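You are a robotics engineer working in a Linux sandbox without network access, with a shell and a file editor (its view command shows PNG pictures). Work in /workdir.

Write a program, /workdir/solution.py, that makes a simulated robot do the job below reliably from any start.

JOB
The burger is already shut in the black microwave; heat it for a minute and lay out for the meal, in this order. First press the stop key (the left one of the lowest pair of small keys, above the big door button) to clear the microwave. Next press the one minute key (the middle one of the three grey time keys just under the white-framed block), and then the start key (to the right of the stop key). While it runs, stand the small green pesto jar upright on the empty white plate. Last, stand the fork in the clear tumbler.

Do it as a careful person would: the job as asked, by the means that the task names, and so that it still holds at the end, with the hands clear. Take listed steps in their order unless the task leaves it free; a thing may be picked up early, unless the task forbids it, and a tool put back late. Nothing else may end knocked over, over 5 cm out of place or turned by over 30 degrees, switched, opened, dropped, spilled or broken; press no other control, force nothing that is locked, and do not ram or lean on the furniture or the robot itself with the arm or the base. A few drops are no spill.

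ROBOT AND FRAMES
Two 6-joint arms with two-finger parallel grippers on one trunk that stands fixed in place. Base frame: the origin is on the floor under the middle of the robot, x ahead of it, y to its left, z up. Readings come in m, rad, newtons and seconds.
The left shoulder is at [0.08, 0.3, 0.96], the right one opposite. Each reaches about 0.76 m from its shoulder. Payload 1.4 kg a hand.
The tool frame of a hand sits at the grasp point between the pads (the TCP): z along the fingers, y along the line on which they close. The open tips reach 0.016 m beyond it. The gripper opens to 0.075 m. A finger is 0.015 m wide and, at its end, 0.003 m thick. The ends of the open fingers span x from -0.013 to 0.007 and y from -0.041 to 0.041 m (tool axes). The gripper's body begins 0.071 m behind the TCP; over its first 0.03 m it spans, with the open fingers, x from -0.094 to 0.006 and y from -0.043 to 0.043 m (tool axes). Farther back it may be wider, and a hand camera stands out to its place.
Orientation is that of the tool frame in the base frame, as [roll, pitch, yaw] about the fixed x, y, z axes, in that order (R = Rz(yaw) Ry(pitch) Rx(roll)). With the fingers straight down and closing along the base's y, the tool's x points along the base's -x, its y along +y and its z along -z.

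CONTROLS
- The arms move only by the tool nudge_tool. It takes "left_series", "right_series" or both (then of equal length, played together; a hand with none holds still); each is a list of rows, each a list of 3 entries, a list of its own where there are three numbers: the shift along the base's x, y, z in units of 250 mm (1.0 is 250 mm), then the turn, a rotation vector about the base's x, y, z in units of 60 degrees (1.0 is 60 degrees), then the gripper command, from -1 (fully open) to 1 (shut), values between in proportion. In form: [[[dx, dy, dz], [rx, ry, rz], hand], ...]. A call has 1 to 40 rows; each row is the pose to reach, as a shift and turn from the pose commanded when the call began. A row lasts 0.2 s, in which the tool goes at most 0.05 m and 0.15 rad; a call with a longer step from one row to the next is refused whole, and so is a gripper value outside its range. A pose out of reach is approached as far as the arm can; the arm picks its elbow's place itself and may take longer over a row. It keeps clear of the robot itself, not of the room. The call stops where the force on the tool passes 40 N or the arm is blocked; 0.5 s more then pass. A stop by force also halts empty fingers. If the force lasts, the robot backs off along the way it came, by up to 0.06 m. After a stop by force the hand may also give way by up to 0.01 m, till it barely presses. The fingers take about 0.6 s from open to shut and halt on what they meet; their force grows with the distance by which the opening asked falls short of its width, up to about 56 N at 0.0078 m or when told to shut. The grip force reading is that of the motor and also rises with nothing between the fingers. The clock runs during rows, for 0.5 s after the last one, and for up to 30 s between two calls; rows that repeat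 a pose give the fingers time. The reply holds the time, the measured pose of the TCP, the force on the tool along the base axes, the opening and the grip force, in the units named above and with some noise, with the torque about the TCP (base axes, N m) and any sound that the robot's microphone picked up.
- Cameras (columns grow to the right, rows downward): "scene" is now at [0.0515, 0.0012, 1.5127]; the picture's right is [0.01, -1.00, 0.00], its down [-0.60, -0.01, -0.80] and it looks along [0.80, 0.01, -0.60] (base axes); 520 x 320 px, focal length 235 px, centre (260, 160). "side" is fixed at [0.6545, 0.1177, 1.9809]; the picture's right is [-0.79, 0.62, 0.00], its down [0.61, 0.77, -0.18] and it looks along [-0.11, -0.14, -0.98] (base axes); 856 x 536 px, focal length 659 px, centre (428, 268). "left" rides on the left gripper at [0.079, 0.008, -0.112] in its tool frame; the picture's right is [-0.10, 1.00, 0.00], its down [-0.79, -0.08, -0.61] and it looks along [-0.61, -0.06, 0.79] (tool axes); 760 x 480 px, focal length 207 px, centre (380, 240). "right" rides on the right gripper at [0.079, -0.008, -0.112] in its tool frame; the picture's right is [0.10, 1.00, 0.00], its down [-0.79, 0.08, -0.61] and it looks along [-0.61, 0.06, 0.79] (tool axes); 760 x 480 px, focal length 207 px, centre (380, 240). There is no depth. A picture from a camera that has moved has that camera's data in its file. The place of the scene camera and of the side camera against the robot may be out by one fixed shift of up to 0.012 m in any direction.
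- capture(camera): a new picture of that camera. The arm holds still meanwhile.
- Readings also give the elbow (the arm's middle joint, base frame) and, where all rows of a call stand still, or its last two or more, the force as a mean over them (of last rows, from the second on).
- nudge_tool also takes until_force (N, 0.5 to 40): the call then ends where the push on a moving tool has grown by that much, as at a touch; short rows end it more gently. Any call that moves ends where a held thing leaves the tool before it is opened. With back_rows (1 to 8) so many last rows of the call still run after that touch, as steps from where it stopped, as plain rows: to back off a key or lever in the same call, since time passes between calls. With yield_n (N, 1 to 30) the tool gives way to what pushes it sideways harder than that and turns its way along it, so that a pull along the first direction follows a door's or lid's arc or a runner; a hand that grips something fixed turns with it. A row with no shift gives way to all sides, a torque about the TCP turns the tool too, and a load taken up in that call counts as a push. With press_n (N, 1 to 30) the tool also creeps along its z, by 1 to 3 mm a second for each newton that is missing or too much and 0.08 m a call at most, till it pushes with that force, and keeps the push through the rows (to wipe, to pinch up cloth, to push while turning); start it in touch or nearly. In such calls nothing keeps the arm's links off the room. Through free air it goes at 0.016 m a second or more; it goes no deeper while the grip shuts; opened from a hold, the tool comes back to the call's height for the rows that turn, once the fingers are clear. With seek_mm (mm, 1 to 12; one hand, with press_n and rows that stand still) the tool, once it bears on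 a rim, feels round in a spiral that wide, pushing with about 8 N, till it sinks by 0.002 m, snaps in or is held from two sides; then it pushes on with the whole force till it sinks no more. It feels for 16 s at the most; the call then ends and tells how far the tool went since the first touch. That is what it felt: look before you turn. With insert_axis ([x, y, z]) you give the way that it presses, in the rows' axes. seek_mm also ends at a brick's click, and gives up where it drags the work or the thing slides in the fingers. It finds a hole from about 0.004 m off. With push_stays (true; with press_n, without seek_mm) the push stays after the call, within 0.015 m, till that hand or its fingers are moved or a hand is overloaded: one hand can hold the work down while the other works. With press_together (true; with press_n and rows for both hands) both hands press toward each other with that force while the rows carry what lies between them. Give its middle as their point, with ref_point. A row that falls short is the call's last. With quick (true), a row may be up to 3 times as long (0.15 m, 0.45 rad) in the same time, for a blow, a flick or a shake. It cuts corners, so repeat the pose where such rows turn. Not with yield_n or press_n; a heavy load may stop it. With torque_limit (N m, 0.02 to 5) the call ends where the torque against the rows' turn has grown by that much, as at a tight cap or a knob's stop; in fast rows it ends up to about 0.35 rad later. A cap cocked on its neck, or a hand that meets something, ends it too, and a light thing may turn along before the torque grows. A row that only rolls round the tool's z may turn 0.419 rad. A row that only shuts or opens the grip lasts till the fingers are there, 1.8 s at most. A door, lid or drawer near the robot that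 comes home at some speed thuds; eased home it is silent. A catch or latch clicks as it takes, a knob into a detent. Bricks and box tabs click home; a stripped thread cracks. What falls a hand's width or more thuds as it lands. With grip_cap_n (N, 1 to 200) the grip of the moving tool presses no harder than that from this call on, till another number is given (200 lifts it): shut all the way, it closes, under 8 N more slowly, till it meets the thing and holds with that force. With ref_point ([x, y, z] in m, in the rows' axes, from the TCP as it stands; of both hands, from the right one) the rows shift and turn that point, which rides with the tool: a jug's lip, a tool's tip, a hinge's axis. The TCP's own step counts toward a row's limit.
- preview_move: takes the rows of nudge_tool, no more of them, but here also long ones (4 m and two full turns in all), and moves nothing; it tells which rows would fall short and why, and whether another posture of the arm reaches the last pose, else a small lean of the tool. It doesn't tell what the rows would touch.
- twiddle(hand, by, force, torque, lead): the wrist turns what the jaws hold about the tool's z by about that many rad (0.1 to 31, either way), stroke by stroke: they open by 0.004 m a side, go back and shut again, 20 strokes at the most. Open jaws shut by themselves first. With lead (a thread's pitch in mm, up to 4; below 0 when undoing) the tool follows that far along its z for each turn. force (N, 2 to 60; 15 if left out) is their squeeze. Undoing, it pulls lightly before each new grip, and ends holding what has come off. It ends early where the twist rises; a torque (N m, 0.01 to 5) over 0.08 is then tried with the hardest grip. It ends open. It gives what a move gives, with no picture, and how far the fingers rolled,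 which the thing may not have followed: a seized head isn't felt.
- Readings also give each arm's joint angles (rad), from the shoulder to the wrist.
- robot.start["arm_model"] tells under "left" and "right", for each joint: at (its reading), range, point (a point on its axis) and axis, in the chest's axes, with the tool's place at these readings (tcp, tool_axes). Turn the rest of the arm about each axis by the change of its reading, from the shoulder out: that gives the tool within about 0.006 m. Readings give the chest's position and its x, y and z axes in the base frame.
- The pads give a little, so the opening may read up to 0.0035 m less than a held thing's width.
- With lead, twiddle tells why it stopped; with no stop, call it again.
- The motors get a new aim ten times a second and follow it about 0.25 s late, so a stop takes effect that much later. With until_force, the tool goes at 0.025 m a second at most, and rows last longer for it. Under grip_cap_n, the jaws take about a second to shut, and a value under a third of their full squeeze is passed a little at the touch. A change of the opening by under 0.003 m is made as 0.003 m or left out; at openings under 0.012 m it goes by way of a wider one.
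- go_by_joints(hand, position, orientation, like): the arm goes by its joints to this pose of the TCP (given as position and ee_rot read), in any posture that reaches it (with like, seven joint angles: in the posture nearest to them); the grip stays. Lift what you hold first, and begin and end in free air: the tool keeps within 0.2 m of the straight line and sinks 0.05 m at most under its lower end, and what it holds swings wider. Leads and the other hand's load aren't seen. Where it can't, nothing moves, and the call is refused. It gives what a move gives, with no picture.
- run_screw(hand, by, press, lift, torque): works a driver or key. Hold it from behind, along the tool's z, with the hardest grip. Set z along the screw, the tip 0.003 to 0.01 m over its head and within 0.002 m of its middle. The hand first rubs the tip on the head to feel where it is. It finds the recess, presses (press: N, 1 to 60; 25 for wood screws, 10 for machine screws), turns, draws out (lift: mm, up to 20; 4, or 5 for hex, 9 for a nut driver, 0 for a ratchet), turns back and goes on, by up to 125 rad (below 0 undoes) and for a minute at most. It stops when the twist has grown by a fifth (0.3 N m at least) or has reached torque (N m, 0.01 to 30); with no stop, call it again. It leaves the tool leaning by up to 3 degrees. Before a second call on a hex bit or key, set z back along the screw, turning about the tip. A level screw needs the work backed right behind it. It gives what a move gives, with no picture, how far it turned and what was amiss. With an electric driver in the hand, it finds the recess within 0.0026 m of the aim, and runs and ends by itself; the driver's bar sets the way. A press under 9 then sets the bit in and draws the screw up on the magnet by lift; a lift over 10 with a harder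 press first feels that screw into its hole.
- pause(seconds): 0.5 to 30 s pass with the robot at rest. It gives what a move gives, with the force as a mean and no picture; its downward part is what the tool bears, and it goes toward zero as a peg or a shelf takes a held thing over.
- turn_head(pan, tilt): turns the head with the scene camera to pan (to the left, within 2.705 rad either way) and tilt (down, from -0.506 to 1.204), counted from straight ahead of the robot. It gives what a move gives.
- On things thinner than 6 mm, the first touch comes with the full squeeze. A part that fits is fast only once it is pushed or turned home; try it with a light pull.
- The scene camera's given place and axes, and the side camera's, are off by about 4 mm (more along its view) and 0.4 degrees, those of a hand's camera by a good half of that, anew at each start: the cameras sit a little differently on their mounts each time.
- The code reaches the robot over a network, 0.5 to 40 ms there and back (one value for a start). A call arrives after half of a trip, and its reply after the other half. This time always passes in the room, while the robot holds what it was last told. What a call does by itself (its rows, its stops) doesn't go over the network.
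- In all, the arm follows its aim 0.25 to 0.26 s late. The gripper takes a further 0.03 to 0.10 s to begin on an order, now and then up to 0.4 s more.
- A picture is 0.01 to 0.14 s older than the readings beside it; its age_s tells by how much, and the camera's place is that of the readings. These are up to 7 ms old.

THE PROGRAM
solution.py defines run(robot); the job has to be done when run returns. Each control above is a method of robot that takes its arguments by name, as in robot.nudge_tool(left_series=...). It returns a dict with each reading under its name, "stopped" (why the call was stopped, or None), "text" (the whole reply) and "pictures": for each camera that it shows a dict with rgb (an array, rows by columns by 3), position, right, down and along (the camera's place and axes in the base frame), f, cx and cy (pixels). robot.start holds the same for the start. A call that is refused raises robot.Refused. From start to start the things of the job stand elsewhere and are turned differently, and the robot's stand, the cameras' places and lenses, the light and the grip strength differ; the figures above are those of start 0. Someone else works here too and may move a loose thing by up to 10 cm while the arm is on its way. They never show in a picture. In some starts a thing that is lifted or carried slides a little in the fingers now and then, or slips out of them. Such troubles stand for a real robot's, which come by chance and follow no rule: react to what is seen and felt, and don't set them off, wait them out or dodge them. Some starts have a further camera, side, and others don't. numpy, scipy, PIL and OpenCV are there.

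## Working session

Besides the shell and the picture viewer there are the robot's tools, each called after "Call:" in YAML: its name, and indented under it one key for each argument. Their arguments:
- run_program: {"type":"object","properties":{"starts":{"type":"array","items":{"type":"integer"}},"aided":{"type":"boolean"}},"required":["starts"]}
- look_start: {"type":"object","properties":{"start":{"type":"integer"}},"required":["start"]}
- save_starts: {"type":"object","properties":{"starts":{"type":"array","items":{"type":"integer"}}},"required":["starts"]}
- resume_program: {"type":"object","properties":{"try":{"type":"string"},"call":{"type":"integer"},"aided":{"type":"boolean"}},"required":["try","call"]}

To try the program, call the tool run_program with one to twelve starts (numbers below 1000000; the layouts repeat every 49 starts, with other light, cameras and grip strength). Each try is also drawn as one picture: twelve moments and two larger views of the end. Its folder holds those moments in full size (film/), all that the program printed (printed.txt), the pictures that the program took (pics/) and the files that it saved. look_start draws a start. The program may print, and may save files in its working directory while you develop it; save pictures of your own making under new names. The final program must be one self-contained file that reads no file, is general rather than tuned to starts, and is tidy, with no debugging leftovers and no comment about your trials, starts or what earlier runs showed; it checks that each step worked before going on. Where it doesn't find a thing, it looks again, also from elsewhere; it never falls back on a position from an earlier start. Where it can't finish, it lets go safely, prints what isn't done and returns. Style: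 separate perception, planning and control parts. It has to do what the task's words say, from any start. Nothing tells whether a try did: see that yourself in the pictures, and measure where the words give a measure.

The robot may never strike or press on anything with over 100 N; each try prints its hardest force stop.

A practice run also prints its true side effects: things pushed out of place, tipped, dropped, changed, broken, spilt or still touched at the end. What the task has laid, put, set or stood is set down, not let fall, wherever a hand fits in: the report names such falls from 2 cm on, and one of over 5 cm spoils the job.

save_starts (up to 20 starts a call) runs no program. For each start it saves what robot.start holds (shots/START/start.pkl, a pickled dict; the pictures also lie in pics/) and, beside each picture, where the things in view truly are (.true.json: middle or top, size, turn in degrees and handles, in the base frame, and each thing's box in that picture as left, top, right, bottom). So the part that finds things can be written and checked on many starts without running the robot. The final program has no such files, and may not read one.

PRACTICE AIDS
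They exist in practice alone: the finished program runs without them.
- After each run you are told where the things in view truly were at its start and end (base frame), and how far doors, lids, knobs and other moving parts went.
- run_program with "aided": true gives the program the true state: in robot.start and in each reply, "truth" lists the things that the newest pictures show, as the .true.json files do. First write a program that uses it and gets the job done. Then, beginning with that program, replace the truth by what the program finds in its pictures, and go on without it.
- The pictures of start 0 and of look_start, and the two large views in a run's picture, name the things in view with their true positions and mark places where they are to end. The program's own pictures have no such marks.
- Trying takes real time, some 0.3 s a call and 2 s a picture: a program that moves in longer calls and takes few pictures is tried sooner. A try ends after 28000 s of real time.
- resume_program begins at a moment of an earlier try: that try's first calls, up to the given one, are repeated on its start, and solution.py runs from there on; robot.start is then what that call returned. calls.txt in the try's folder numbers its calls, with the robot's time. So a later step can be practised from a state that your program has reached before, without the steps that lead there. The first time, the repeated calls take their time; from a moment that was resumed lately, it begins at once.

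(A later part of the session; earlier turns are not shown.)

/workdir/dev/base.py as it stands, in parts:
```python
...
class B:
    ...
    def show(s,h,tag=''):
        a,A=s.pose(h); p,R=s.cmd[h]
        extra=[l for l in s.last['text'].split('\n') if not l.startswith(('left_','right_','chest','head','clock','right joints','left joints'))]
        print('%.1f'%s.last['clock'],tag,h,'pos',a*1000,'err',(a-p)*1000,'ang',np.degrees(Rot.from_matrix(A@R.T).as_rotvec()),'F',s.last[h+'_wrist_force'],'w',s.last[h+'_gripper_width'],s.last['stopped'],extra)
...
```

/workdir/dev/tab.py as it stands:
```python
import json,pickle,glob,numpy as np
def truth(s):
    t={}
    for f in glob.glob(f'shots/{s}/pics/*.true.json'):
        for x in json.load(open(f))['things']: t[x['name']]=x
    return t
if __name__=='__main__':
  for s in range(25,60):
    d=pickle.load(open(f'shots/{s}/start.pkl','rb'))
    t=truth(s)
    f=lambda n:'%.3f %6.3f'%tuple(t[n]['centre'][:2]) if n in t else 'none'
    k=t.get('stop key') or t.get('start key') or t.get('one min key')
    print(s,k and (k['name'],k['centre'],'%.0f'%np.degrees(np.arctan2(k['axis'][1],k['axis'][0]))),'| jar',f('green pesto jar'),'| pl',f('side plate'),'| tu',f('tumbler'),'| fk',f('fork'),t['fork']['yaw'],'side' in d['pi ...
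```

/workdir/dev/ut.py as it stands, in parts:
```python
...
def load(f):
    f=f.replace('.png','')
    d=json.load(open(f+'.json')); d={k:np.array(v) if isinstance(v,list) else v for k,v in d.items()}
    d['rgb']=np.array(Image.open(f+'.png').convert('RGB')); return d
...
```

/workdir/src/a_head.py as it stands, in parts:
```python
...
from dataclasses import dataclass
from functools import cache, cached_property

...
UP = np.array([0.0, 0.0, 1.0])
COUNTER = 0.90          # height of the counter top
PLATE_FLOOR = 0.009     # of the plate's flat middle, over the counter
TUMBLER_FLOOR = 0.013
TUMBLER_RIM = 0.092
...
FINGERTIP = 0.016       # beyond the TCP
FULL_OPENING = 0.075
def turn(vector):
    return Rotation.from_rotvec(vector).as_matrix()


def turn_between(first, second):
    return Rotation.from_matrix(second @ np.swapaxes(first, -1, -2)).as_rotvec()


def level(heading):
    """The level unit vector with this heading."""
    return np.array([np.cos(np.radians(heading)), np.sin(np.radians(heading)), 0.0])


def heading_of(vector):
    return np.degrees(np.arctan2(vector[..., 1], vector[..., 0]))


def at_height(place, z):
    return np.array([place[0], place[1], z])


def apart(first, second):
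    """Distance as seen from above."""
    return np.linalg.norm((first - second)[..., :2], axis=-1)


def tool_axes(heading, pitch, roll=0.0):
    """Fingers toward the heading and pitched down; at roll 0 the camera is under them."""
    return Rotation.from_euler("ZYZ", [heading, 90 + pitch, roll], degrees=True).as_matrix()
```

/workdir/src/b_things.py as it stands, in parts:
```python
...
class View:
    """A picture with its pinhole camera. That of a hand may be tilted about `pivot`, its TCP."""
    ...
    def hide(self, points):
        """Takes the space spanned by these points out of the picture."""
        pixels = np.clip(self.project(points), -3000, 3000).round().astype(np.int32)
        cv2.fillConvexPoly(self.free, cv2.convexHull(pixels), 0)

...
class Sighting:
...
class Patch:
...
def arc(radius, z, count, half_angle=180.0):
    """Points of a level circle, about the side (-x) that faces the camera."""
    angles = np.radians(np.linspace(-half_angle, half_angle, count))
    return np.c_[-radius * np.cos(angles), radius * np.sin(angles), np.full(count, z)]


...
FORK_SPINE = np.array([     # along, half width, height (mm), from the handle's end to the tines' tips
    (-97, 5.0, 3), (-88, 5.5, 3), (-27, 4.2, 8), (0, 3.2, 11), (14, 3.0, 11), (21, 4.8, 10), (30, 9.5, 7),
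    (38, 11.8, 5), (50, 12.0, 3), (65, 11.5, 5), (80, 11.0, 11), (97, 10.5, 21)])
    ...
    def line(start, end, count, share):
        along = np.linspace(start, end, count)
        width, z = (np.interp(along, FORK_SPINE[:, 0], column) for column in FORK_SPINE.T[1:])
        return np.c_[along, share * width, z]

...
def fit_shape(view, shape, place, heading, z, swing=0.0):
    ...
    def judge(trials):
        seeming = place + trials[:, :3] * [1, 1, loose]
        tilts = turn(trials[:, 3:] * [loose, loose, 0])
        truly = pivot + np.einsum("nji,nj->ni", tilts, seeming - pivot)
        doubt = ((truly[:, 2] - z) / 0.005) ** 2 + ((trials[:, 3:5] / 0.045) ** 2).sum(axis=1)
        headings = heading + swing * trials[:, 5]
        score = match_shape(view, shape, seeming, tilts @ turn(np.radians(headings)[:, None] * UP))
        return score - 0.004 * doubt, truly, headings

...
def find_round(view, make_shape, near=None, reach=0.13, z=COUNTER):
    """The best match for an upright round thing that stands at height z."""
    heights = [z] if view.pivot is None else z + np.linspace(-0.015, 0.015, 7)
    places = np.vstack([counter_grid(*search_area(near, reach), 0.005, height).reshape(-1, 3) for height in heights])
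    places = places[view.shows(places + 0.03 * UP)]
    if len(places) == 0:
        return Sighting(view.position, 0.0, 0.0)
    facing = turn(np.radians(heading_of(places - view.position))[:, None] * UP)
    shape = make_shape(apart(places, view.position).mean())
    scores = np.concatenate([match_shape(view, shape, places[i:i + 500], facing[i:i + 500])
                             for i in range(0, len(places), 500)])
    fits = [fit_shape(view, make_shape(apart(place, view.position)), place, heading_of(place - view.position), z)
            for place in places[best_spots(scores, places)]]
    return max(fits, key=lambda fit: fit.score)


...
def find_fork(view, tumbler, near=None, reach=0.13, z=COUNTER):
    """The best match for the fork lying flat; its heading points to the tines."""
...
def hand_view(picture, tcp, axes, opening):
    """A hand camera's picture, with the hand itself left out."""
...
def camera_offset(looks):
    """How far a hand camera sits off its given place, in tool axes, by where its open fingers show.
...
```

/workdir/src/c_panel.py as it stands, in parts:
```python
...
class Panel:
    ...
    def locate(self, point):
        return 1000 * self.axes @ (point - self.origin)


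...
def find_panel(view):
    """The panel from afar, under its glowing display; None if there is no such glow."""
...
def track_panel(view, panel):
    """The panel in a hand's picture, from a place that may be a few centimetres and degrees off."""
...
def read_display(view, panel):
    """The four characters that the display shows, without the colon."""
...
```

```bash
cd /workdir/src; sed -i 's|(truly\[:, 2\] - z) / 0.005|(truly[:, 2] - z) / 0.009|; s|z + np.linspace(-0.015, 0.015, 7)|z + np.linspace(-0.024, 0.024, 9)|' b_things.py
sed -i 's/^from functools import cache, cached_property/from functools import cache, cached_property\nfrom itertools import product\nfrom typing import NamedTuple/' a_head.py
cat >> a_head.py <<'E'
class Pose(NamedTuple):
    position: np.ndarray
    axes: np.ndarray

    def shifted(self, shift):
        return Pose(self.position + shift, self.axes)

    def backed(self, distance):
        """Drawn back along the fingers."""
        return self.shifted(-distance * self.axes[:, 2])

    def carry(self, points):
        """Points given in tool axes, in the base frame."""
        return self.position + points @ self.axes.T


E
cat > d_plan.py <<'E'
# ======================================================================================
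# Planning
# ======================================================================================

class Failure(Exception):
    """A step can't be done."""


class Kinematics:
    """One arm's six moving joints, for reach checks and for paths that are straight in the joints."""
    JOINTS = [0, 1, 3, 4, 5, 6]

    def __init__(self, start, side):
        model, chest = start["arm_model"][side], np.array(start["chest position"])
        self.zero, self.limits, points, axes = (np.array(model[key], float)[self.JOINTS] for key in ("at", "range", "point", "axis"))
        self.points, self.axes = points + chest, axes / np.linalg.norm(axes, axis=1, keepdims=True)
        self.tool = Pose(model["tcp"] + chest, Rotation.from_matrix(np.array(model["tool_axes"]).T).as_matrix())

    def forward(self, angles):
        """For rows of joint angles: the TCP, the tool axes, and the joints' points and axes."""
        turned, shift, points, axes = np.tile(np.eye(3), (len(angles), 1, 1)), np.zeros((len(angles), 3)), [], []
        for point, axis, change in zip(self.points, self.axes, (angles - self.zero).T):
            points.append(turned @ point + shift)
            axes.append(turned @ axis)
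            turned = turned @ turn(np.outer(change, axis))
            shift = points[-1] - turned @ point
        return turned @ self.tool.position + shift, turned @ self.tool.axes, np.stack(points, 1), np.stack(axes, 1)

    def solve(self, poses):
        """Joint angles for each pose, and whether they reach it with some play left."""
        positions, orientations = (np.array(part) for part in zip(*poses))
        angles = np.tile([0, 0.3, 1.6, 0.3, 1.57, 0], (len(poses), 1))
        for _ in range(25):
            tcp, tool, points, axes = self.forward(angles)
            error = np.c_[positions - tcp, 0.2 * turn_between(tool, orientations)]
            rates = np.concatenate([np.cross(axes, tcp[:, None] - points), 0.2 * axes], 2)
            step = np.linalg.solve(rates @ rates.transpose(0, 2, 1) + 1e-4 * np.eye(6), rates @ error[..., None])[..., 0]
            step /= np.maximum(1, 2 * np.abs(step).max(axis=1, keepdims=True))
            angles = np.clip(angles + step, *self.limits.T)
        play = np.minimum(angles - self.limits[:, 0], self.limits[:, 1] - angles).min(axis=1)
        return angles, (np.linalg.norm(error, axis=1) < 1e-3) & (play > 0.06) & (angles[:, 2] > 0.5)

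    def reaches(self, choices):
        """For each choice, a list of poses, whether all of them are in reach."""
        return self.solve([pose for poses in choices for pose in poses])[1].reshape(len(choices), -1).all(axis=1)

    def heading_to(self, place):
        return heading_of(place - self.points[0])

    def swing(self, start, end):
        ends = self.solve([start, end])[0]
        for count in range(1, 80):
            positions, axes = self.forward(np.linspace(*ends, count + 1))[:2]
            positions[0], axes[0] = start
            if (np.linalg.norm(np.diff(positions, axis=0), axis=1).max() < 0.045
                    and np.linalg.norm(turn_between(axes[:-1], axes[1:]), axis=1).max() < 0.14):
                break
        return list(map(Pose, positions[1:], axes[1:]))


def straight(start, *stops, step=0.04):
    """Poses along straight lines from the start through the stops."""
    path = []
    for begin, end in zip((start, *stops), stops):
        shift, turning = end.position - begin.position, turn_between(begin.axes, end.axes)
        count = int(np.ceil(max(np.linalg.norm(shift) / step, np.linalg.norm(turning) / 0.14, 1)))
        path += [Pose(begin.position + shift * part, turn(turning * part) @ begin.axes) for part in np.arange(1, count + 1) / count]
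    return path


def hand_points(opening):
    """Points on the outside of the fingers, the gripper's body, the camera and the wrist."""
    fingers = [(x, side * (500 * opening + out), z) for side in (-1, 1)
               for x, out, z in ((0, 4, 16), (5, 12, -17), (-25, 12, -17), (6, 22, -55), (-30, 22, -55), (-65, 22, -60))]
    body = list(product((-94, -60, -27, 6), (-43, 0, 43), (-71, -101)))
    camera = list(product((35, 65, 95), (-20, 20), (-98, -126)))
    wrist = [(-44 + x, y, z) for x, y, _ in arc(38, 0, 7) for z in (-150, -200)]
    return np.array(fingers + body + camera + wrist) / 1000


class Obstacle(NamedTuple):
    foot: np.ndarray
    radius: float
    height: float


def clearance(poses, opening, obstacles):
    points = np.vstack([pose.carry(hand_points(opening)) for pose in poses])
    return min(np.maximum(apart(points, foot) - radius, points[:, 2] - foot[2] - height).min() for foot, radius, height in obstacles)


def cheapest(kinematics, choices, what):
    """Of (cost, poses, plan) choices, the plan of the cheapest whose poses are all in reach."""
    choices = sorted(choices, key=lambda choice: choice[0])
    for first in range(0, len(choices), 40):
        batch = choices[first:first + 40]
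        reached = kinematics.reaches([poses for _, poses, _ in batch])
        if reached.any():
            return batch[reached.argmax()][2]
    raise Failure(f"{what} is out of reach")


def crowding(gap):
    """The cost of passing this close to something."""
    return 3000 * max(0.0, 0.025 - gap)


def key_axes(panel):
    """The camera beside the fingers, the hand turned away from the wall and raised off the counter."""
    return tool_axes(heading_of(panel.axes[2]) - 16, 20, 95)


def tip_pose(point, axes):
    return Pose(point - axes @ KEY_TIP, axes)


KEY_TIP = np.array([0.002, 0.0, 0.0165])
JAR_GRIP_HEIGHT = 0.050
JAR_GRIP_DEPTH = 0.008      # the jar's axis lies this far behind the TCP
FORK_OPENING = 0.032


def jar_pose(foot, axes):
    return Pose(foot + JAR_GRIP_HEIGHT * UP + JAR_GRIP_DEPTH * axes[:, 2], axes)


def jar_overlook(foot, axes):
    return jar_pose(foot, axes).backed(0.13).shifted(0.045 * UP)


def plan_jar_grip(kinematics, jar, plate, obstacles):
    """Tool axes with which the jar can be both taken and stood on the plate."""
    choices = []
    for pitch, swerve, short in product((30, 35, 40, 45, 50, 60), (0, -15, 15, -30, 30), (0, 0.025)):
        axes = tool_axes(kinematics.heading_to(jar) + swerve, pitch)
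        heading = kinematics.heading_to(plate)
        poses = [jar_pose(jar, axes), jar_overlook(jar, axes), jar_pose(jar, axes).backed(0.09),
                 jar_pose(plate + 0.035 * UP - short * level(heading), tool_axes(heading, pitch))]
        cost = abs(pitch - 36) + abs(swerve) + 400 * short + crowding(clearance(poses[:3], FULL_OPENING, obstacles))
        choices.append((cost, poses, axes))
    return cheapest(kinematics, choices, "the jar or the plate")


def plan_set_down(kinematics, grip, foot, plate, obstacles):
    """The pose that stands the jar, taken at `grip` with its foot at `foot`, in the plate's middle."""
    choices, outward = [], kinematics.heading_to(plate)
    for swerve, short in product((0, -15, 15, -30, 30), (0, 0.015, 0.03)):
        turning = turn(np.radians(outward + swerve - heading_of(grip.axes[:, 2])) * UP)
        spot = at_height(plate - short * level(outward), foot[2] + PLATE_FLOOR)
        pose = Pose(spot + turning @ (grip.position - foot), turning @ grip.axes)
        poses = [pose, pose.shifted(0.03 * UP), pose.backed(0.08)]
        choices.append((abs(swerve) + 600 * short + crowding(clearance(poses, FULL_OPENING, obstacles)), poses, pose))
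    return cheapest(kinematics, choices, "the plate")


@dataclass
class ForkGrip:
    """A way to take the fork; the end on the camera's side will go down into the tumbler."""
    tines_down: bool
    tilt: float     # of the fingers, along the fork and away from its lower end
    lean: float     # of the fingers, across the fork

    @property
    def along(self):
        return -0.022 if self.tines_down else 0.008

    def pose(self, fork):
        """With the fingertips on the counter."""
        low_end = level(fork.heading + (0 if self.tines_down else 180))
        upright = np.c_[low_end, np.cross(-UP, low_end), -UP]
        axes = upright @ Rotation.from_euler("XY", [self.lean, -self.tilt], degrees=True).as_matrix()
        spot = fork.place + self.along * level(fork.heading) + 0.007 * UP
        return Pose(spot - (FINGERTIP - 0.007 / -axes[2, 2]) * axes[:, 2], axes)

    def overlook(self, fork, distance):
        """Drawn back, and toward the lower end so that the camera sees all of the fork."""
        pose = self.pose(fork)
        return pose.backed(distance).shifted(0.2 * distance * pose.axes[:, 0])


def plan_fork_grip(kinematics, fork, obstacles):
    choices = []
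    for tines_down, tilt, lean in product((True, False), range(-10, 36, 5), range(-30, 31, 5)):
        grip = ForkGrip(tines_down, tilt, lean)
        pose = grip.pose(fork)
        poses = [pose, grip.overlook(fork, 0.05), grip.overlook(fork, 0.11), pose.shifted(0.01 * level(kinematics.heading_to(fork.place)))]
        cost = abs(tilt) + 1.5 * abs(lean) + 5 * (not tines_down) + crowding(clearance(poses[:3], FORK_OPENING, obstacles))
        choices.append((cost, poses, grip))
    return cheapest(kinematics, choices, "the fork")


def fork_spine(fork):
    """Points along the fork's middle, as it lies."""
    return fork.place + np.outer(FORK_SPINE[:, 0], level(fork.heading)) / 1000 + np.outer(FORK_SPINE[:, 2], UP) / 1000


def plan_insertion(kinematics, held, tumbler, obstacles):
    """The pose that stands the fork, whose spine is `held` in tool axes, on the tumbler's floor."""
    run = held[held[:, 0].argmax()] - held[held[:, 0].argmin()]
    tilt = np.degrees(np.arctan2(-run[2], run[0]))
    choices = []
    for pitch, swerve in product(range(0, 41, 5), (0, -15, 15, -30, 30)):
        axes = tool_axes(kinematics.heading_to(tumbler) + swerve, pitch)
        spine = held @ axes.T
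        inside = spine[spine[:, 2] < spine[:, 2].min() + TUMBLER_RIM]
        middle = at_height((inside.min(axis=0) + inside.max(axis=0)) / 2, inside[:, 2].min())
        pose = Pose(tumbler + TUMBLER_FLOOR * UP - middle, axes)
        poses = [pose, pose.shifted(0.11 * UP), pose.backed(0.07)]
        low = pose.carry(hand_points(0))[:, 2].min() - tumbler[2]
        cost = abs(pitch + tilt - 15) + abs(swerve) + crowding(low - 0.02) + crowding(clearance(poses, 0.05, obstacles))
        choices.append((cost, poses, pose))
    return cheapest(kinematics, choices, "the tumbler")


E
cat > e_control.py <<'E'
# ======================================================================================
# Control: the robot
# ======================================================================================

class Machine:
    """The robot with its newest readings."""

    def __init__(self, robot):
        self.robot, self.readings = robot, robot.start
        self.left, self.right = Arm(self, "left"), Arm(self, "right")
        self.head = None

    @property
    def clock(self):
        return self.readings["clock"]

    def move(self, paths, **options):
        """Plays a path for each of the given arms; tells whether that ran to its end."""
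        length = max(map(len, paths.values()))
        paths = {arm: path + path[-1:] * (length - len(path)) for arm, path in paths.items()}
        for first in range(0, length, 40):
            series = {f"{arm.side}_series": arm.rows(path[first:first + 40]) for arm, path in paths.items()}
            self.readings = self.robot.nudge_tool(**series, **options)
            for arm, path in paths.items():
                arm.aim = arm.pose if self.readings["stopped"] else path[first:first + 40][-1]
            if self.readings["stopped"]:
                return False
        return True

    def heard(self, sound):
        return any(line.startswith("heard") and sound in line for line in self.readings["text"].splitlines())

    def picture(self, camera):
        return self.robot.capture(camera=camera)["pictures"][camera]

    def look(self, head=(0.0, 0.8)):
        """The head camera's picture with the head at this pan and tilt, less the arms."""
        if head != self.head:
            self.readings, self.head = self.robot.turn_head(pan=head[0], tilt=head[1]), head
        view = View(self.picture("scene"))
        for arm in (self.left, self.right):
            for part in arm.parts():
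                view.hide(part)
        return view


class Arm:
    def __init__(self, machine, side):
        self.machine, self.side = machine, side
        self.kinematics = Kinematics(machine.robot.start, side)
        self.aim = self.pose                    # the commanded pose
        self.opening = FULL_OPENING             # the commanded one
        self.camera_offset = np.zeros(3)

    def reading(self, name):
        return self.machine.readings[f"{self.side}_{name}"]

    @property
    def pose(self):
        return Pose(np.array(self.reading("position")), Rotation.from_euler("xyz", self.reading("ee_rot")).as_matrix())

    @property
    def width(self):
        return self.reading("gripper_width")

    def parts(self):
        """Sets of points that span the gripper, the camera with its stalk, and the forearm."""
        points = self.pose.carry(hand_points(self.width))
        corners = 0.045 * np.vstack([np.eye(3), -np.eye(3)])
        return points[:36], points[36:48], np.vstack([points[48:], self.reading("elbow") + corners])

    def rows(self, path):
        grip = 1 - 2 * self.opening / FULL_OPENING
        return [[((pose.position - self.aim.position) / 0.25).tolist(),
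                 (turn_between(self.aim.axes, pose.axes) / np.radians(60)).tolist(), grip] for pose in path]

    def follow(self, path, **options):
        return self.machine.move({self: path}, **options)

    def go(self, *stops, step=0.04):
        return self.follow(straight(self.aim, *stops, step=step))

    def swing(self, pose):
        return self.follow(self.kinematics.swing(self.aim, pose))

    def shift(self, shift, step=0.04, **options):
        return self.follow(straight(self.aim, self.aim.shifted(shift), step=step), **options)

    def steer(self, pose, step=0.02):
        """Goes to the pose, allowing for the lag with which the soft joints now rest."""
        return self.go(pose.shifted(self.aim.position - self.pose.position), step=step)

    def settle(self, pose, within=0.003):
        for _ in range(2):
            if np.linalg.norm(pose.position - self.pose.position) > within and not self.steer(pose):
                return False
        return True

    def set_fingers(self, opening):
        self.opening = opening
        return self.follow([self.aim] * 2)

    def finger_look(self, picture):
        return (picture, *self.pose, self.width)

    def look(self):
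        picture, pose = dict(self.machine.picture(self.side)), self.pose
        picture["position"] = picture["position"] + pose.axes @ self.camera_offset
        return hand_view(picture, *pose, self.width)


# ======================================================================================
# Control: the job
# ======================================================================================

PARK = {"left": Pose(np.array([0.16, 0.58, 1.15]), tool_axes(70, 40)),
        "right": Pose(np.array([0.30, -0.33, 1.20]), tool_axes(0, 5))}
HEAD_POSES = [(0.0, 0.8), (-0.35, 0.6), (0.35, 0.85)]
SAFE_HEIGHT = COUNTER + 0.2
ENOUGH = {"jar": 0.42, "plate": 0.45, "tumbler": 0.27, "fork": 0.4}     # least scores that count as seen
SHAPES = {"jar": jar_shape, "plate": plate_shape, "tumbler": tumbler_shape}
SIZES = {"jar": (0.03, 0.1), "plate": (0.1, 0.02), "tumbler": (0.04, TUMBLER_RIM)}


class Job:
    def __init__(self, robot):
        self.machine = Machine(robot)
        self.left, self.right = self.machine.left, self.machine.right
        self.known = {}         # where the head camera last saw each thing
        self.started = None     # when the microwave began to run

    # ---- looking

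    def spot(self, view, name, near=None, reach=0.13, z=COUNTER):
        if name == "fork":
            sighting = find_fork(view, self.known["tumbler"].place, near, reach, z)
        else:
            sighting = find_round(view, SHAPES[name], near, reach, z)
        return sighting if sighting.score >= ENOUGH[name] else None

    def survey(self, name):
        for head in HEAD_POSES:
            sighting = self.spot(self.machine.look(head), name)
            if sighting:
                self.known[name] = sighting
                return sighting
        raise Failure(f"the {name} is not to be seen")

    def glance(self, name):
        """Brings the thing's place up to date, if the head camera sees it past the arms."""
        sighting = self.spot(self.machine.look(), name, self.known[name].place)
        self.known[name] = sighting or self.known[name]
        return sighting

    def obstacles(self, *names):
        return [Obstacle(at_height(self.known[name].place, COUNTER), *SIZES[name]) for name in names]

    # ---- getting ready

    def park(self, *arms):
        self.machine.move({arm: arm.kinematics.swing(arm.aim, PARK[arm.side]) for arm in arms})

    def get_ready(self):
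        arms, start = (self.left, self.right), self.machine.robot.start
        looks = {arm: [arm.finger_look(start["pictures"][arm.side])] for arm in arms}
        self.machine.move({arm: straight(arm.aim, arm.aim.shifted(max(0.0, 1.025 - arm.aim.position[2]) * UP)) for arm in arms})
        self.park(*arms)
        for arm in arms:
            arm.camera_offset = camera_offset(looks[arm] + [arm.finger_look(self.machine.picture(arm.side))])[0]
        for name in ("plate", "jar", "tumbler"):
            self.survey(name)

    # ---- the microwave

    def see_panel(self):
        panel = track_panel(self.right.look(), self.panel)
        if panel.score < 0.4:
            raise Failure("the microwave's keys are not to be seen")
        self.panel = panel
        return panel

    def face_panel(self):
        for head in HEAD_POSES:
            self.panel = find_panel(self.machine.look(head))
            if self.panel and self.panel.score > 0.35:
                break
        else:
            raise Failure("the microwave's panel is not to be seen")
        arm = self.right
        arm.opening = 0.0
        heading = arm.kinematics.heading_to(self.panel.origin)
        arm.swing(tip_pose(self.panel.origin - 0.14 * level(heading) + 0.05 * UP, tool_axes(heading - 20, 20, 95)))
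        self.key_axes = key_axes(self.see_panel())

    def tip_on_panel(self):
        return self.panel.locate(self.right.pose.carry(KEY_TIP))

    def press(self, key):
        """Creeps up to the key under the hand camera's eye and backs off at its click."""
        arm, target = self.right, np.array(KEYS[key])
        arm.go(tip_pose(self.panel.point(*target, -45), self.key_axes))
        pushed = 0.0
        for _ in range(30):
            self.see_panel()
            tip = self.tip_on_panel()
            miss, gap = target - tip[:2], -tip[2]
            if gap < 5 and (np.abs(miss) > (7, 5)).any() or pushed > 9:
                break
            ahead = max(1.3, 0.45 * (gap - 1))
            pushed += ahead * (gap < 1.5)
            sideways = miss * (0.9 if gap > 8 else 0.5 if gap > 2.5 else 0)
            arm.shift(np.r_[sideways, ahead] @ self.panel.axes / 1000, step=0.01)
            if self.machine.heard("click"):
                break
        clicked = self.machine.heard("click")
        arm.shift(-0.04 * self.panel.axes[2] + 0.016 * UP)
        return clicked

    def display(self):
        view = self.right.look()
        return read_display(view, track_panel(view, self.panel))

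    def start_microwave(self):
        self.face_panel()
        for key in KEYS:
            if not self.press(key):
                raise Failure(f"the {key} key did not click")
            self.started = self.machine.clock
            self.display()
        self.right.go(tip_pose(self.panel.point(0, -10, -60), self.key_axes))

    # ---- the jar

    def take_jar(self, arm):
        jar, plate = self.known["jar"].place, self.known["plate"].place
        arm.opening = FULL_OPENING
        for _ in range(4):
            axes = plan_jar_grip(arm.kinematics, jar, plate, self.obstacles("plate", "tumbler"))
            arm.swing(jar_overlook(jar, axes))
            for distance in (0.095, 0.055, 0.0):
                seen = self.spot(arm.look(), "jar", jar, 0.13 if distance > 0.09 else 0.025)
                if not seen or apart(seen.place, jar) > 0.04:
                    break
                jar = seen.place
                arm.steer(jar_pose(jar, axes).backed(distance))
            else:
                arm.settle(jar_pose(jar, axes))
                arm.set_fingers(0.0)
                return jar
            if distance < 0.09:
                arm.go(jar_overlook(jar, axes))
            jar = seen.place if seen else jar
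        raise Failure("the jar could not be taken")

    def stand_jar(self):
        arm = self.right
        foot = self.take_jar(arm)
        grip = arm.pose
        arm.steer(grip.shifted(0.035 * UP))
        arm.settle(grip.shifted(0.035 * UP))
        self.glance("plate")
        pose = plan_set_down(arm.kinematics, grip, foot, self.known["plate"].place, self.obstacles("tumbler"))
        arm.steer(pose.shifted(0.026 * UP), step=0.025)
        self.glance("plate")
        arm.shift(-0.04 * UP, step=0.004, until_force=8)
        arm.set_fingers(FULL_OPENING)
        arm.go(pose.backed(0.08), pose.backed(0.12).shifted(0.06 * UP))
        self.spot(arm.look(), "jar", self.known["plate"].place, z=COUNTER + PLATE_FLOOR)
        self.park(arm)
        self.known["jar"] = self.spot(self.machine.look(), "jar", self.known["plate"].place, z=COUNTER + PLATE_FLOOR)

    # ---- the fork

    def stand_fork(self):
        arm = self.left
        self.survey("tumbler")
        fork = self.survey("fork")
        grip = plan_fork_grip(arm.kinematics, fork, self.obstacles("tumbler", "jar", "plate"))
        arm.opening = FORK_OPENING
        high = Pose(at_height(fork.place, SAFE_HEIGHT + 0.02) - 0.06 * level(arm.kinematics.heading_to(fork.place)),
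                    tool_axes(arm.kinematics.heading_to(fork.place), 55))
        arm.swing(high)
        fork = self.spot(arm.look(), "fork", fork.place)
        grip = plan_fork_grip(arm.kinematics, fork, self.obstacles("tumbler", "jar", "plate"))
        arm.swing(grip.overlook(fork, 0.11))
        fork = self.spot(arm.look(), "fork", fork.place)
        arm.steer(grip.overlook(fork, 0.05))
        fork = self.spot(arm.look(), "fork", fork.place)
        arm.steer(grip.pose(fork).backed(0.015))
        self.spot(arm.look(), "fork", fork.place)
        arm.shift(0.03 * arm.pose.axes[:, 2], step=0.003, until_force=8)
        arm.set_fingers(0.0)
        arm.look()
        pose = grip.pose(fork)
        held = (fork_spine(fork) - pose.position) @ pose.axes
        arm.go(grip.overlook(fork, 0.11))
        arm.look()
        tumbler = self.known["tumbler"].place
        heading = arm.kinematics.heading_to(tumbler)
        arm.swing(Pose(tumbler + 0.23 * UP - 0.05 * level(heading), tool_axes(heading, 48)))
        tumbler = self.spot(arm.look(), "tumbler", tumbler).place
        pose = plan_insertion(arm.kinematics, held, tumbler, self.obstacles("jar", "plate"))
        arm.swing(pose.shifted(0.11 * UP))
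        arm.settle(pose.shifted(0.105 * UP))
        self.glance("tumbler")
        arm.look()
        arm.steer(pose.shifted(0.06 * UP))
        arm.steer(pose.shifted(0.02 * UP))
        arm.shift(-0.03 * UP, step=0.004, until_force=8)
        self.glance("tumbler")
        arm.set_fingers(0.05)
        arm.go(pose.backed(0.08), pose.backed(0.12).shifted(0.08 * UP))
        arm.look()
        self.park(arm)
        self.machine.look()


def run(robot):
    job = Job(robot)
    job.get_ready()
    job.start_microwave()
    job.stand_jar()
    job.stand_fork()
E
cat > ../dev/spy.py <<'E'


# ---------------- dev only
import pickle as _pickle, time as _time, traceback as _tb, sys as _sys
_LOG = []; _OUT = []; _T = {}
def _say(*a): _OUT.append(' '.join(str(x) for x in a))
def _v(x, k=1000, f='%.0f'): return '(' + ' '.join(f % (k * y) for y in x) + ')'
class _Spy:
    def __init__(s, r): s._r = r; s.start = r.start; s.Refused = r.Refused; s.last = r.start; s._t(r.start)
    def _t(s, r):
        for x in r.get('truth') or []:
            if x['name'] in ('green pesto jar', 'side plate', 'tumbler', 'fork'):
                o = _T.get(x['name'])
                if o and np.linalg.norm(np.subtract(o['centre'], x['centre'])) > .004: _say('   TRUE', x['name'], _v(x['centre']), 'yaw', x.get('yaw'), 'tilt', x.get('tilt'))
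                if not o or np.linalg.norm(np.subtract(o['centre'], x['centre'])) > .004: _T[x['name']] = x
    def __getattr__(s, n):
        def call(**k):
            r = getattr(s._r, n)(**k)
            fr = _sys._getframe(1); names = []
            while fr and len(names) < 9: names.append(fr.f_code.co_name); fr = fr.f_back
            tag = '/'.join([x for x in names[::-1] if x not in ('move', 'follow', 'run', '_run', 'picture') and not x.startswith('<')][-2:])
            if n == 'capture':
                s._t(r); _LOG.append(dict(tag=tag, cam=k['camera'], pic=r['pictures'][k['camera']], truth=dict(_T), last={a: b for a, b in s.last.items() if a not in ('pictures', 'truth')}, line=len(_OUT)))
            else:
                s.last = r
                extra = [l[:150] for l in r['text'].split('\n') if l and not l.startswith(('left_', 'right_', 'chest', 'head ', 'clock', 'right joints', 'left joints'))]
                o = '%.1f %s' % (r['clock'], tag)
                for h in ('left', 'right'):
                    if h + '_series' in k:
                        o += ' %s n%d d%s p%s F%s w%.0f' % (h[0].upper(), len(k[h + '_series']), _v(k[h + '_series'][-1][0], 250, '%.1f'), _v(r[h + '_position'], 1000, '%.1f'), _v(r[h + '_wrist_force'], 1), 1000 * r[h + '_gripper_width'])
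                _say(o, *extra)
            return r
        return call
def _wrap(name, show):
    f = globals()[name]
    def g(*a, **k):
        r = f(*a, **k); _say('   #%d' % (len(_LOG) - 1), name, show(r, *a, **k)); return r
    globals()[name] = g
def _sight(r, n):
    t = _T.get(n); e = '' if not t else ' err' + _v(r.place[:2] - t['centre'][:2]) + (' %.0f' % ((r.heading - t['yaw'] + 180) % 360 - 180) if n == 'fork' else '')
    _LOG[-1].setdefault('seen', []).append((n, r.place, r.heading, r.score))
    return '%s %s %.2f %s%s%s' % (_LOG[-1]['cam'], n[-7:], r.score, _v(r.place), ' h%.0f' % r.heading if n == 'fork' else '', e)
_wrap('find_round', lambda r, v, m, *a, **k: _sight(r, {'jar_shape': 'green pesto jar', 'plate_shape': 'side plate', 'tumbler_shape': 'tumbler'}[m.__name__]))
_wrap('find_fork', lambda r, *a, **k: _sight(r, 'fork'))
_wrap('read_display', lambda r, *a: repr(r))
_wrap('camera_offset', lambda r, *a: '%s %.2f' % (_v(r[0], 1000, '%.1f'), r[1]))
_wrap('plan_fork_grip', lambda r, *a: str(r))
_wrap('track_panel', lambda r, v, p: '%.2f tip%s' % (r.score, _v(r.locate(Pose(np.array(_S.last['right_position']), Rotation.from_euler('xyz', _S.last['right_ee_rot']).as_matrix()).carry(KEY_TIP)), 1, '%.1f')))
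for _n in [n for n in globals() if n.startswith('dev_') or n in ('find_held_fork', 'find_standing_fork', 'find_lying_jar')]: _wrap(_n, lambda r, *a, **k: str(r))
_run = run
def run(robot):
    global _S
    _S = _Spy(robot); _LOG.clear(); _OUT.clear(); _T.clear(); _S._t(robot.start)
    np.set_printoptions(precision=3, suppress=True, linewidth=200)
    try: _run(_S)
    except Exception: _say(_tb.format_exc()); print(_tb.format_exc()[-300:])
    _pickle.dump(_LOG, open('log.pkl', 'wb')); open('log.txt', 'w').write('\n'.join(_OUT) + '\n')
E
cat > ../build.py <<'E'
import sys,glob
s=''.join(open(f).read() for f in sorted(glob.glob('/workdir/src/*.py')))
if 'final' not in sys.argv: s+=open('/workdir/dev/spy.py').read()
open('/workdir/solution.py','w').write(s); compile(s,'s','exec')
E
cd ..; python build.py; cat > dev/t_plan.py <<'E'
import sys,pickle,time; sys.path[:0]=['/workdir','/workdir/dev']
from solution import *
import solution as S
from tab import truth
for s in range(49):
    d=pickle.load(open(f'shots/{s}/start.pkl','rb')); T=truth(s); L,R=Kinematics(d,'left'),Kinematics(d,'right')
    P={k:at_height(T[n]['centre'],.9) for k,n in dict(jar='green pesto jar',plate='side plate',tumbler='tumbler',fork='fork').items()}
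    ob=lambda *n:[Obstacle(P[k],*SIZES[k]) for k in n]
    t=time.time(); o=f'{s} '
    try:
        a=plan_jar_grip(R,P['jar'],P['plate'],ob('plate','tumbler')); o+='jar p%.0f sw%.0f '%(-np.degrees(np.arcsin(a[2,2])),heading_of(a[:,2])-R.heading_to(P['jar']))
        p=plan_set_down(R,jar_pose(P['jar'],a),P['jar'],P['plate'],ob('tumbler')); o+='off%.0f '%(1000*apart(p.backed(.008).position,P['plate']))
        P['jar']=P['plate']; f=Sighting(P['fork'],T['fork']['yaw'],1); g=plan_fork_grip(L,f,ob('tumbler','jar','plate')); p=g.pose(f)
        o+='%s t%d l%d cl%.0f '%('T' if g.tines_down else 'H',g.tilt,g.lean,1000*clearance([p,g.overlook(f,.05)],FORK_OPENING,ob('tumbler','jar')))
        q=plan_insertion(L,(fork_spine(f)-p.position)@p.axes,P['tumbler'],ob('jar','plate')); o+='ins p%.0f sw%.0f'%(-np.degrees(np.arcsin(q.axes[2,2])),heading_of(q.axes[:,2])-L.heading_to(P['tumbler']))
    except Failure as e: o+=str(e)
    print(o.replace(' sw0','').replace(' sw-0','').replace('off0 ',''))
print(time.time()-t, R.solve([PARK['right']]),R.limits)
E
python dev/t_plan.py | paste - -
```

```text
0 jar p35 H t15 l0 cl62 ins p20	1 jar p35 T t30 l0 cl50 ins p40
2 jar p35 H t20 l0 cl29 ins p25	3 jar p35 T t10 l0 cl100 ins p10
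4 jar p35 T t5 l0 cl111 ins p10	5 jar p35 H t15 l0 cl54 ins p20
6 jar p35 T t10 l0 cl35 ins p10	7 jar p35 H t-10 l0 cl46 ins p30
8 jar p35 T t0 l-10 cl66 ins p10	9 jar p35 T t-5 l5 cl59 ins p15
10 jar p35 T t0 l5 cl82 ins p10	11 jar p35 H t10 l0 cl42 ins p15
12 jar p35 T t0 l-10 cl43 ins p10	13 jar p35 T t0 l5 cl96 ins p10
14 jar p35 T t5 l5 cl27 ins p10	15 jar p35 T t15 l15 cl27 ins p15
16 jar p35 T t0 l5 cl63 ins p10	17 jar p35 H t10 l0 cl49 ins p15
18 jar p35 T t0 l-15 cl25 ins p10	19 jar p35 T t0 l-10 cl30 ins p10
20 jar p35 H t0 l-5 cl26 ins p20	21 jar p35 H t10 l0 cl30 ins p15
22 jar p35 T t15 l0 cl25 ins p15	23 jar p35 T t10 l0 cl29 ins p10
24 jar p35 T t10 l0 cl77 ins p10	25 jar p35 T t0 l-5 cl97 ins p10
26 jar p30 T t0 l-5 cl105 ins p10	27 jar p35 T t0 l10 cl57 ins p10
28 jar p35 T t15 l0 cl72 ins p15	29 jar p35 T t15 l5 cl25 ins p15
30 jar p35 T t10 l0 cl165 ins p10	31 jar p35 T t5 l-5 cl57 ins p10
32 jar p35 T t-5 l0 cl123 ins p15	33 jar p35 T t5 l0 cl95 ins p10
34 jar p35 H t15 l0 cl37 ins p20	35 jar p35 T t0 l-10 cl26 ins p10
36 jar p35 T t15 l0 cl30 ins p15	37 jar p35 T t0 l-10 cl44 ins p10
38 jar p35 T t10 l0 cl30 ins p10	39 jar p35 H t10 l0 cl61 ins p15
40 jar p35 T t15 l0 cl55 ins p15	41 jar p35 T t20 l-10 cl31 ins p25
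42 jar p35 T t0 l-5 cl73 ins p10	43 jar p35 H t10 l0 cl115 ins p15
44 jar p35 T t20 l10 cl28 ins p25	45 jar p35 T t0 l10 cl47 ins p10
46 jar p35 T t10 l0 cl40 ins p10	47 jar p35 H t15 l5 cl24 ins p20
48 jar p30 off30 T t0 l-5 cl104 ins p10	0.5475623607635498 (array([[-0.36597895, -0.9403634 ,  2.11695242,  0.487509  ,  1.20613947,
        -0.03338616]]), array([ True])) [[-2.58309  3.01942]	 [-1.53589  2.05949]
 [ 0.03491  3.05433]	 [-1.53589  1.53589]
 [ 0.03491  3.10669]	 [-2.05949  2.05949]]
```

```bash
cd /workdir/src; python - <<'E'
s=open('d_plan.py').read()
s=s.replace('return -0.022 if self.tines_down else 0.008','return -0.033 if self.tines_down else 0.010')
a=s.index('    def overlook(self, fork, distance)'); b=s.index('def fork_spine')
s=s[:a]+'''    def overlook(self, fork, distance, outward=None):
        """Drawn back so that the camera sees all of the fork; with a heading, raised toward it for reach."""
        pose = self.pose(fork)
        if outward is not None:
            pose = Pose(pose.position, turn(np.radians(12) * level(outward - 90)) @ pose.axes)
        pose = pose.backed(distance)
        x, _, z = ((fork_spine(fork) - pose.position) @ pose.axes).T
        return pose.shifted(max(0.0, (x - 0.2 * z - 0.09).max()) * pose.axes[:, 0])


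def plan_fork_grip(kinematics, fork, obstacles):
    choices, outward = [], kinematics.heading_to(fork.place)
    for tines_down, tilt, lean in product((True, False), range(-10, 36, 5), range(-30, 31, 5)):
        grip = ForkGrip(tines_down, tilt, lean)
        poses = [grip.pose(fork), grip.overlook(fork, 0.045), grip.overlook(fork, 0.12, outward)]
        cost = abs(tilt) + 1.5 * abs(lean) + 5 * (not tines_down) + crowding(clearance(poses, FORK_OPENING, obstacles))
        choices.append((cost, poses, grip))
    return cheapest(kinematics, choices, "the fork")


'''+s[b:]
s=s.replace('''abs(pitch + tilt - 15) + abs(swerve) + crowding(low - 0.02) +''','''0.1 * (pitch + tilt - 15) ** 2 + abs(swerve) + crowding(low - 0.005) +''').replace('range(0, 41, 5), (0, -15','range(-4, 41, 4), (0, -15')
open('d_plan.py','w').write(s)
s=open('e_control.py').read()
s=s.replace('grip.overlook(fork, 0.11)','grip.overlook(fork, 0.12, arm.kinematics.heading_to(fork.place))').replace('grip.overlook(fork, 0.05)','grip.overlook(fork, 0.045)')
open('e_control.py','w').write(s)
E
cd ..; python build.py; sed -i "s/o+='ins p%.0f sw%.0f'%(/o+='low%.0f p%.0f sw%.0f'%(1000*q.carry(hand_points(0))[:,2].min()-900,/" dev/t_plan.py; python dev/t_plan.py | sed 's/jar p35 //' | head -49 | paste - - -
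```

```text
0 H t10 l0 cl62 low43 p12	1 T t30 l0 cl49 low20 p-4	2 H t20 l0 cl27 low30 p8
3 T t0 l0 cl101 low61 p8	4 T t0 l0 cl110 low61 p8	5 H t5 l0 cl35 low52 p16
6 T t0 l0 cl36 low61 p8	7 H t0 l0 cl31 low62 p20	8 T t0 l0 cl51 low61 p8
9 T t0 l0 cl48 low61 p8	10 T t0 l0 cl74 low61 p8	11 H t0 l0 cl39 low62 p20
12 T t-5 l0 cl30 low76 p16	13 T t0 l0 cl89 low61 p8	14 H t0 l0 cl48 low62 p20
15 T t15 l15 cl27 low34 p-4	16 T t0 l0 cl52 low61 p8	17 H t0 l0 cl57 low62 p20
18 T t0 l-15 cl24 low61 p8	19 H t0 l0 cl43 low62 p20	20 H t-5 l0 cl30 low72 p24
21 H t5 l0 cl31 low52 p16	22 T t5 l-5 cl26 low52 p4	23 T t5 l0 cl29 low52 p4
24 T t0 l0 cl77 low61 p8	25 T t0 l0 cl90 low61 p8	26 jar p30 T t0 l0 cl97 low61 p8
27 T t5 l0 cl39 low52 p4	28 T t5 l0 cl58 low52 p4	29 T t25 l0 cl27 low30 p-0
30 T t0 l0 cl159 low61 p8	31 T t0 l0 cl37 low61 p8	32 T t-5 l0 cl121 low76 p16
33 T t0 l0 cl95 low61 p8	34 H t10 l0 cl27 low43 p12	35 T t0 l-10 cl27 low61 p8
36 T t20 l0 cl28 low30 p-4	37 T t5 l0 cl30 low52 p4	38 T t15 l0 cl28 low34 p-4
39 H t0 l0 cl61 low62 p20	40 T t10 l0 cl55 low44 p-0	41 T t15 l-5 cl23 low34 p-4
42 T t0 l0 cl64 low61 p8	43 H t0 l0 cl115 low62 p20	44 T t20 l10 cl28 low30 p-4
45 T t0 l0 cl30 low61 p8	46 T t5 l0 cl37 low52 p4	47 H t10 l5 cl25 low43 p12
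48 jar p30 off30 T t0 l0 cl92 low61 p8		
```

Call:
run_program:
  starts: [0]
  aided: true

```text
start 0: the program ran to its end; ended at 108 s after 128 calls; force stops 0; side effects: tumbler was pushed out of place; picture: runs/007_start0/film.png
truly, at the start (base frame, m): stop key middle [0.804, -0.289, 0.976], slid to -0.0 (shut 0.0, open 0.001); one min key middle [0.798, -0.309, 1.046], slid to -0.0 (shut 0.0, open 0.001); start key middle [0.793, -0.327, 0.977], slid to -0.0 (shut 0.0, open 0.001); green pesto jar middle [0.568, -0.17, 0.943], turned 44.0 degrees; side plate middle [0.533, 0.007, 0.91], turned 175.0 degrees; fork middle [0.523, 0.346, 0.911], turned 0.0 degrees; tumbler middle [0.546, 0.201, 0.946], turned -136.0 degrees; lid middle [0.568, -0.17, 0.983], turned 44.0 degrees; top drawer middle [0.592, 0.467, 0.779], slid to 0.0 (shut 0.0, open 0.475); right cupboard door middle [0.394, -0.135, 0.51], turned to 0.0 degrees (shut 0.0, open 108.0); second drawer middle [0.592, 0.467, 0.635], slid to 0.0 (shut 0.0, open 0.475); pasta bag middle [0.714, -0.409, 0.962], turned -180.0 degrees
truly, at the end (base frame, m): stop key middle [0.804, -0.289, 0.976], slid to -0.0 (shut 0.0, open 0.001); one min key middle [0.798, -0.309, 1.046], slid to -0.0 (shut 0.0, open 0.001); start key middle [0.793, -0.327, 0.977], slid to -0.0 (shut 0.0, open 0.001); green pesto jar middle [0.547, -0.003, 0.949], turned 63.0 degrees; side plate middle [0.533, 0.007, 0.91], turned 175.0 degrees; fork middle [0.523, 0.346, 0.911], turned 0.0 degrees; tumbler middle [0.565, 0.147, 0.946], turned -114.0 degrees
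truly, parts that move: stop key slides from 0 (shut) to 1 (open) mm: -0 at the start, -0 to 0.7 on the way, -0 at the end; one min key slides from 0 (shut) to 1 (open) mm: -0 at the start, -0 to 0.6 on the way, -0 at the end; start key slides from 0 (shut) to 1 (open) mm: -0 at the start, -0 to 0.6 on the way, -0 at the end; top drawer slides from 0 (shut) to 475 (open) mm: 0 at the start, 0 to 0 on the way, 0 at the end; right cupboard door turns from 0 (shut) to 108 (open) degrees: 0 at the start, 0 to 0 on the way, 0 at the end; second drawer slides from 0 (shut) to 475 (open) mm: 0 at the start, 0 to 0 on the way, 0 at the end; microwave wall switch turns from -10 (shut) to 10 (open) degrees: 10 at the start, 10 to 10 on the way, 10 at the end; pizza key slides from 0 (shut) to 1 (open) mm: -0 at the start, -0 to -0 on the way, -0 at the end
```

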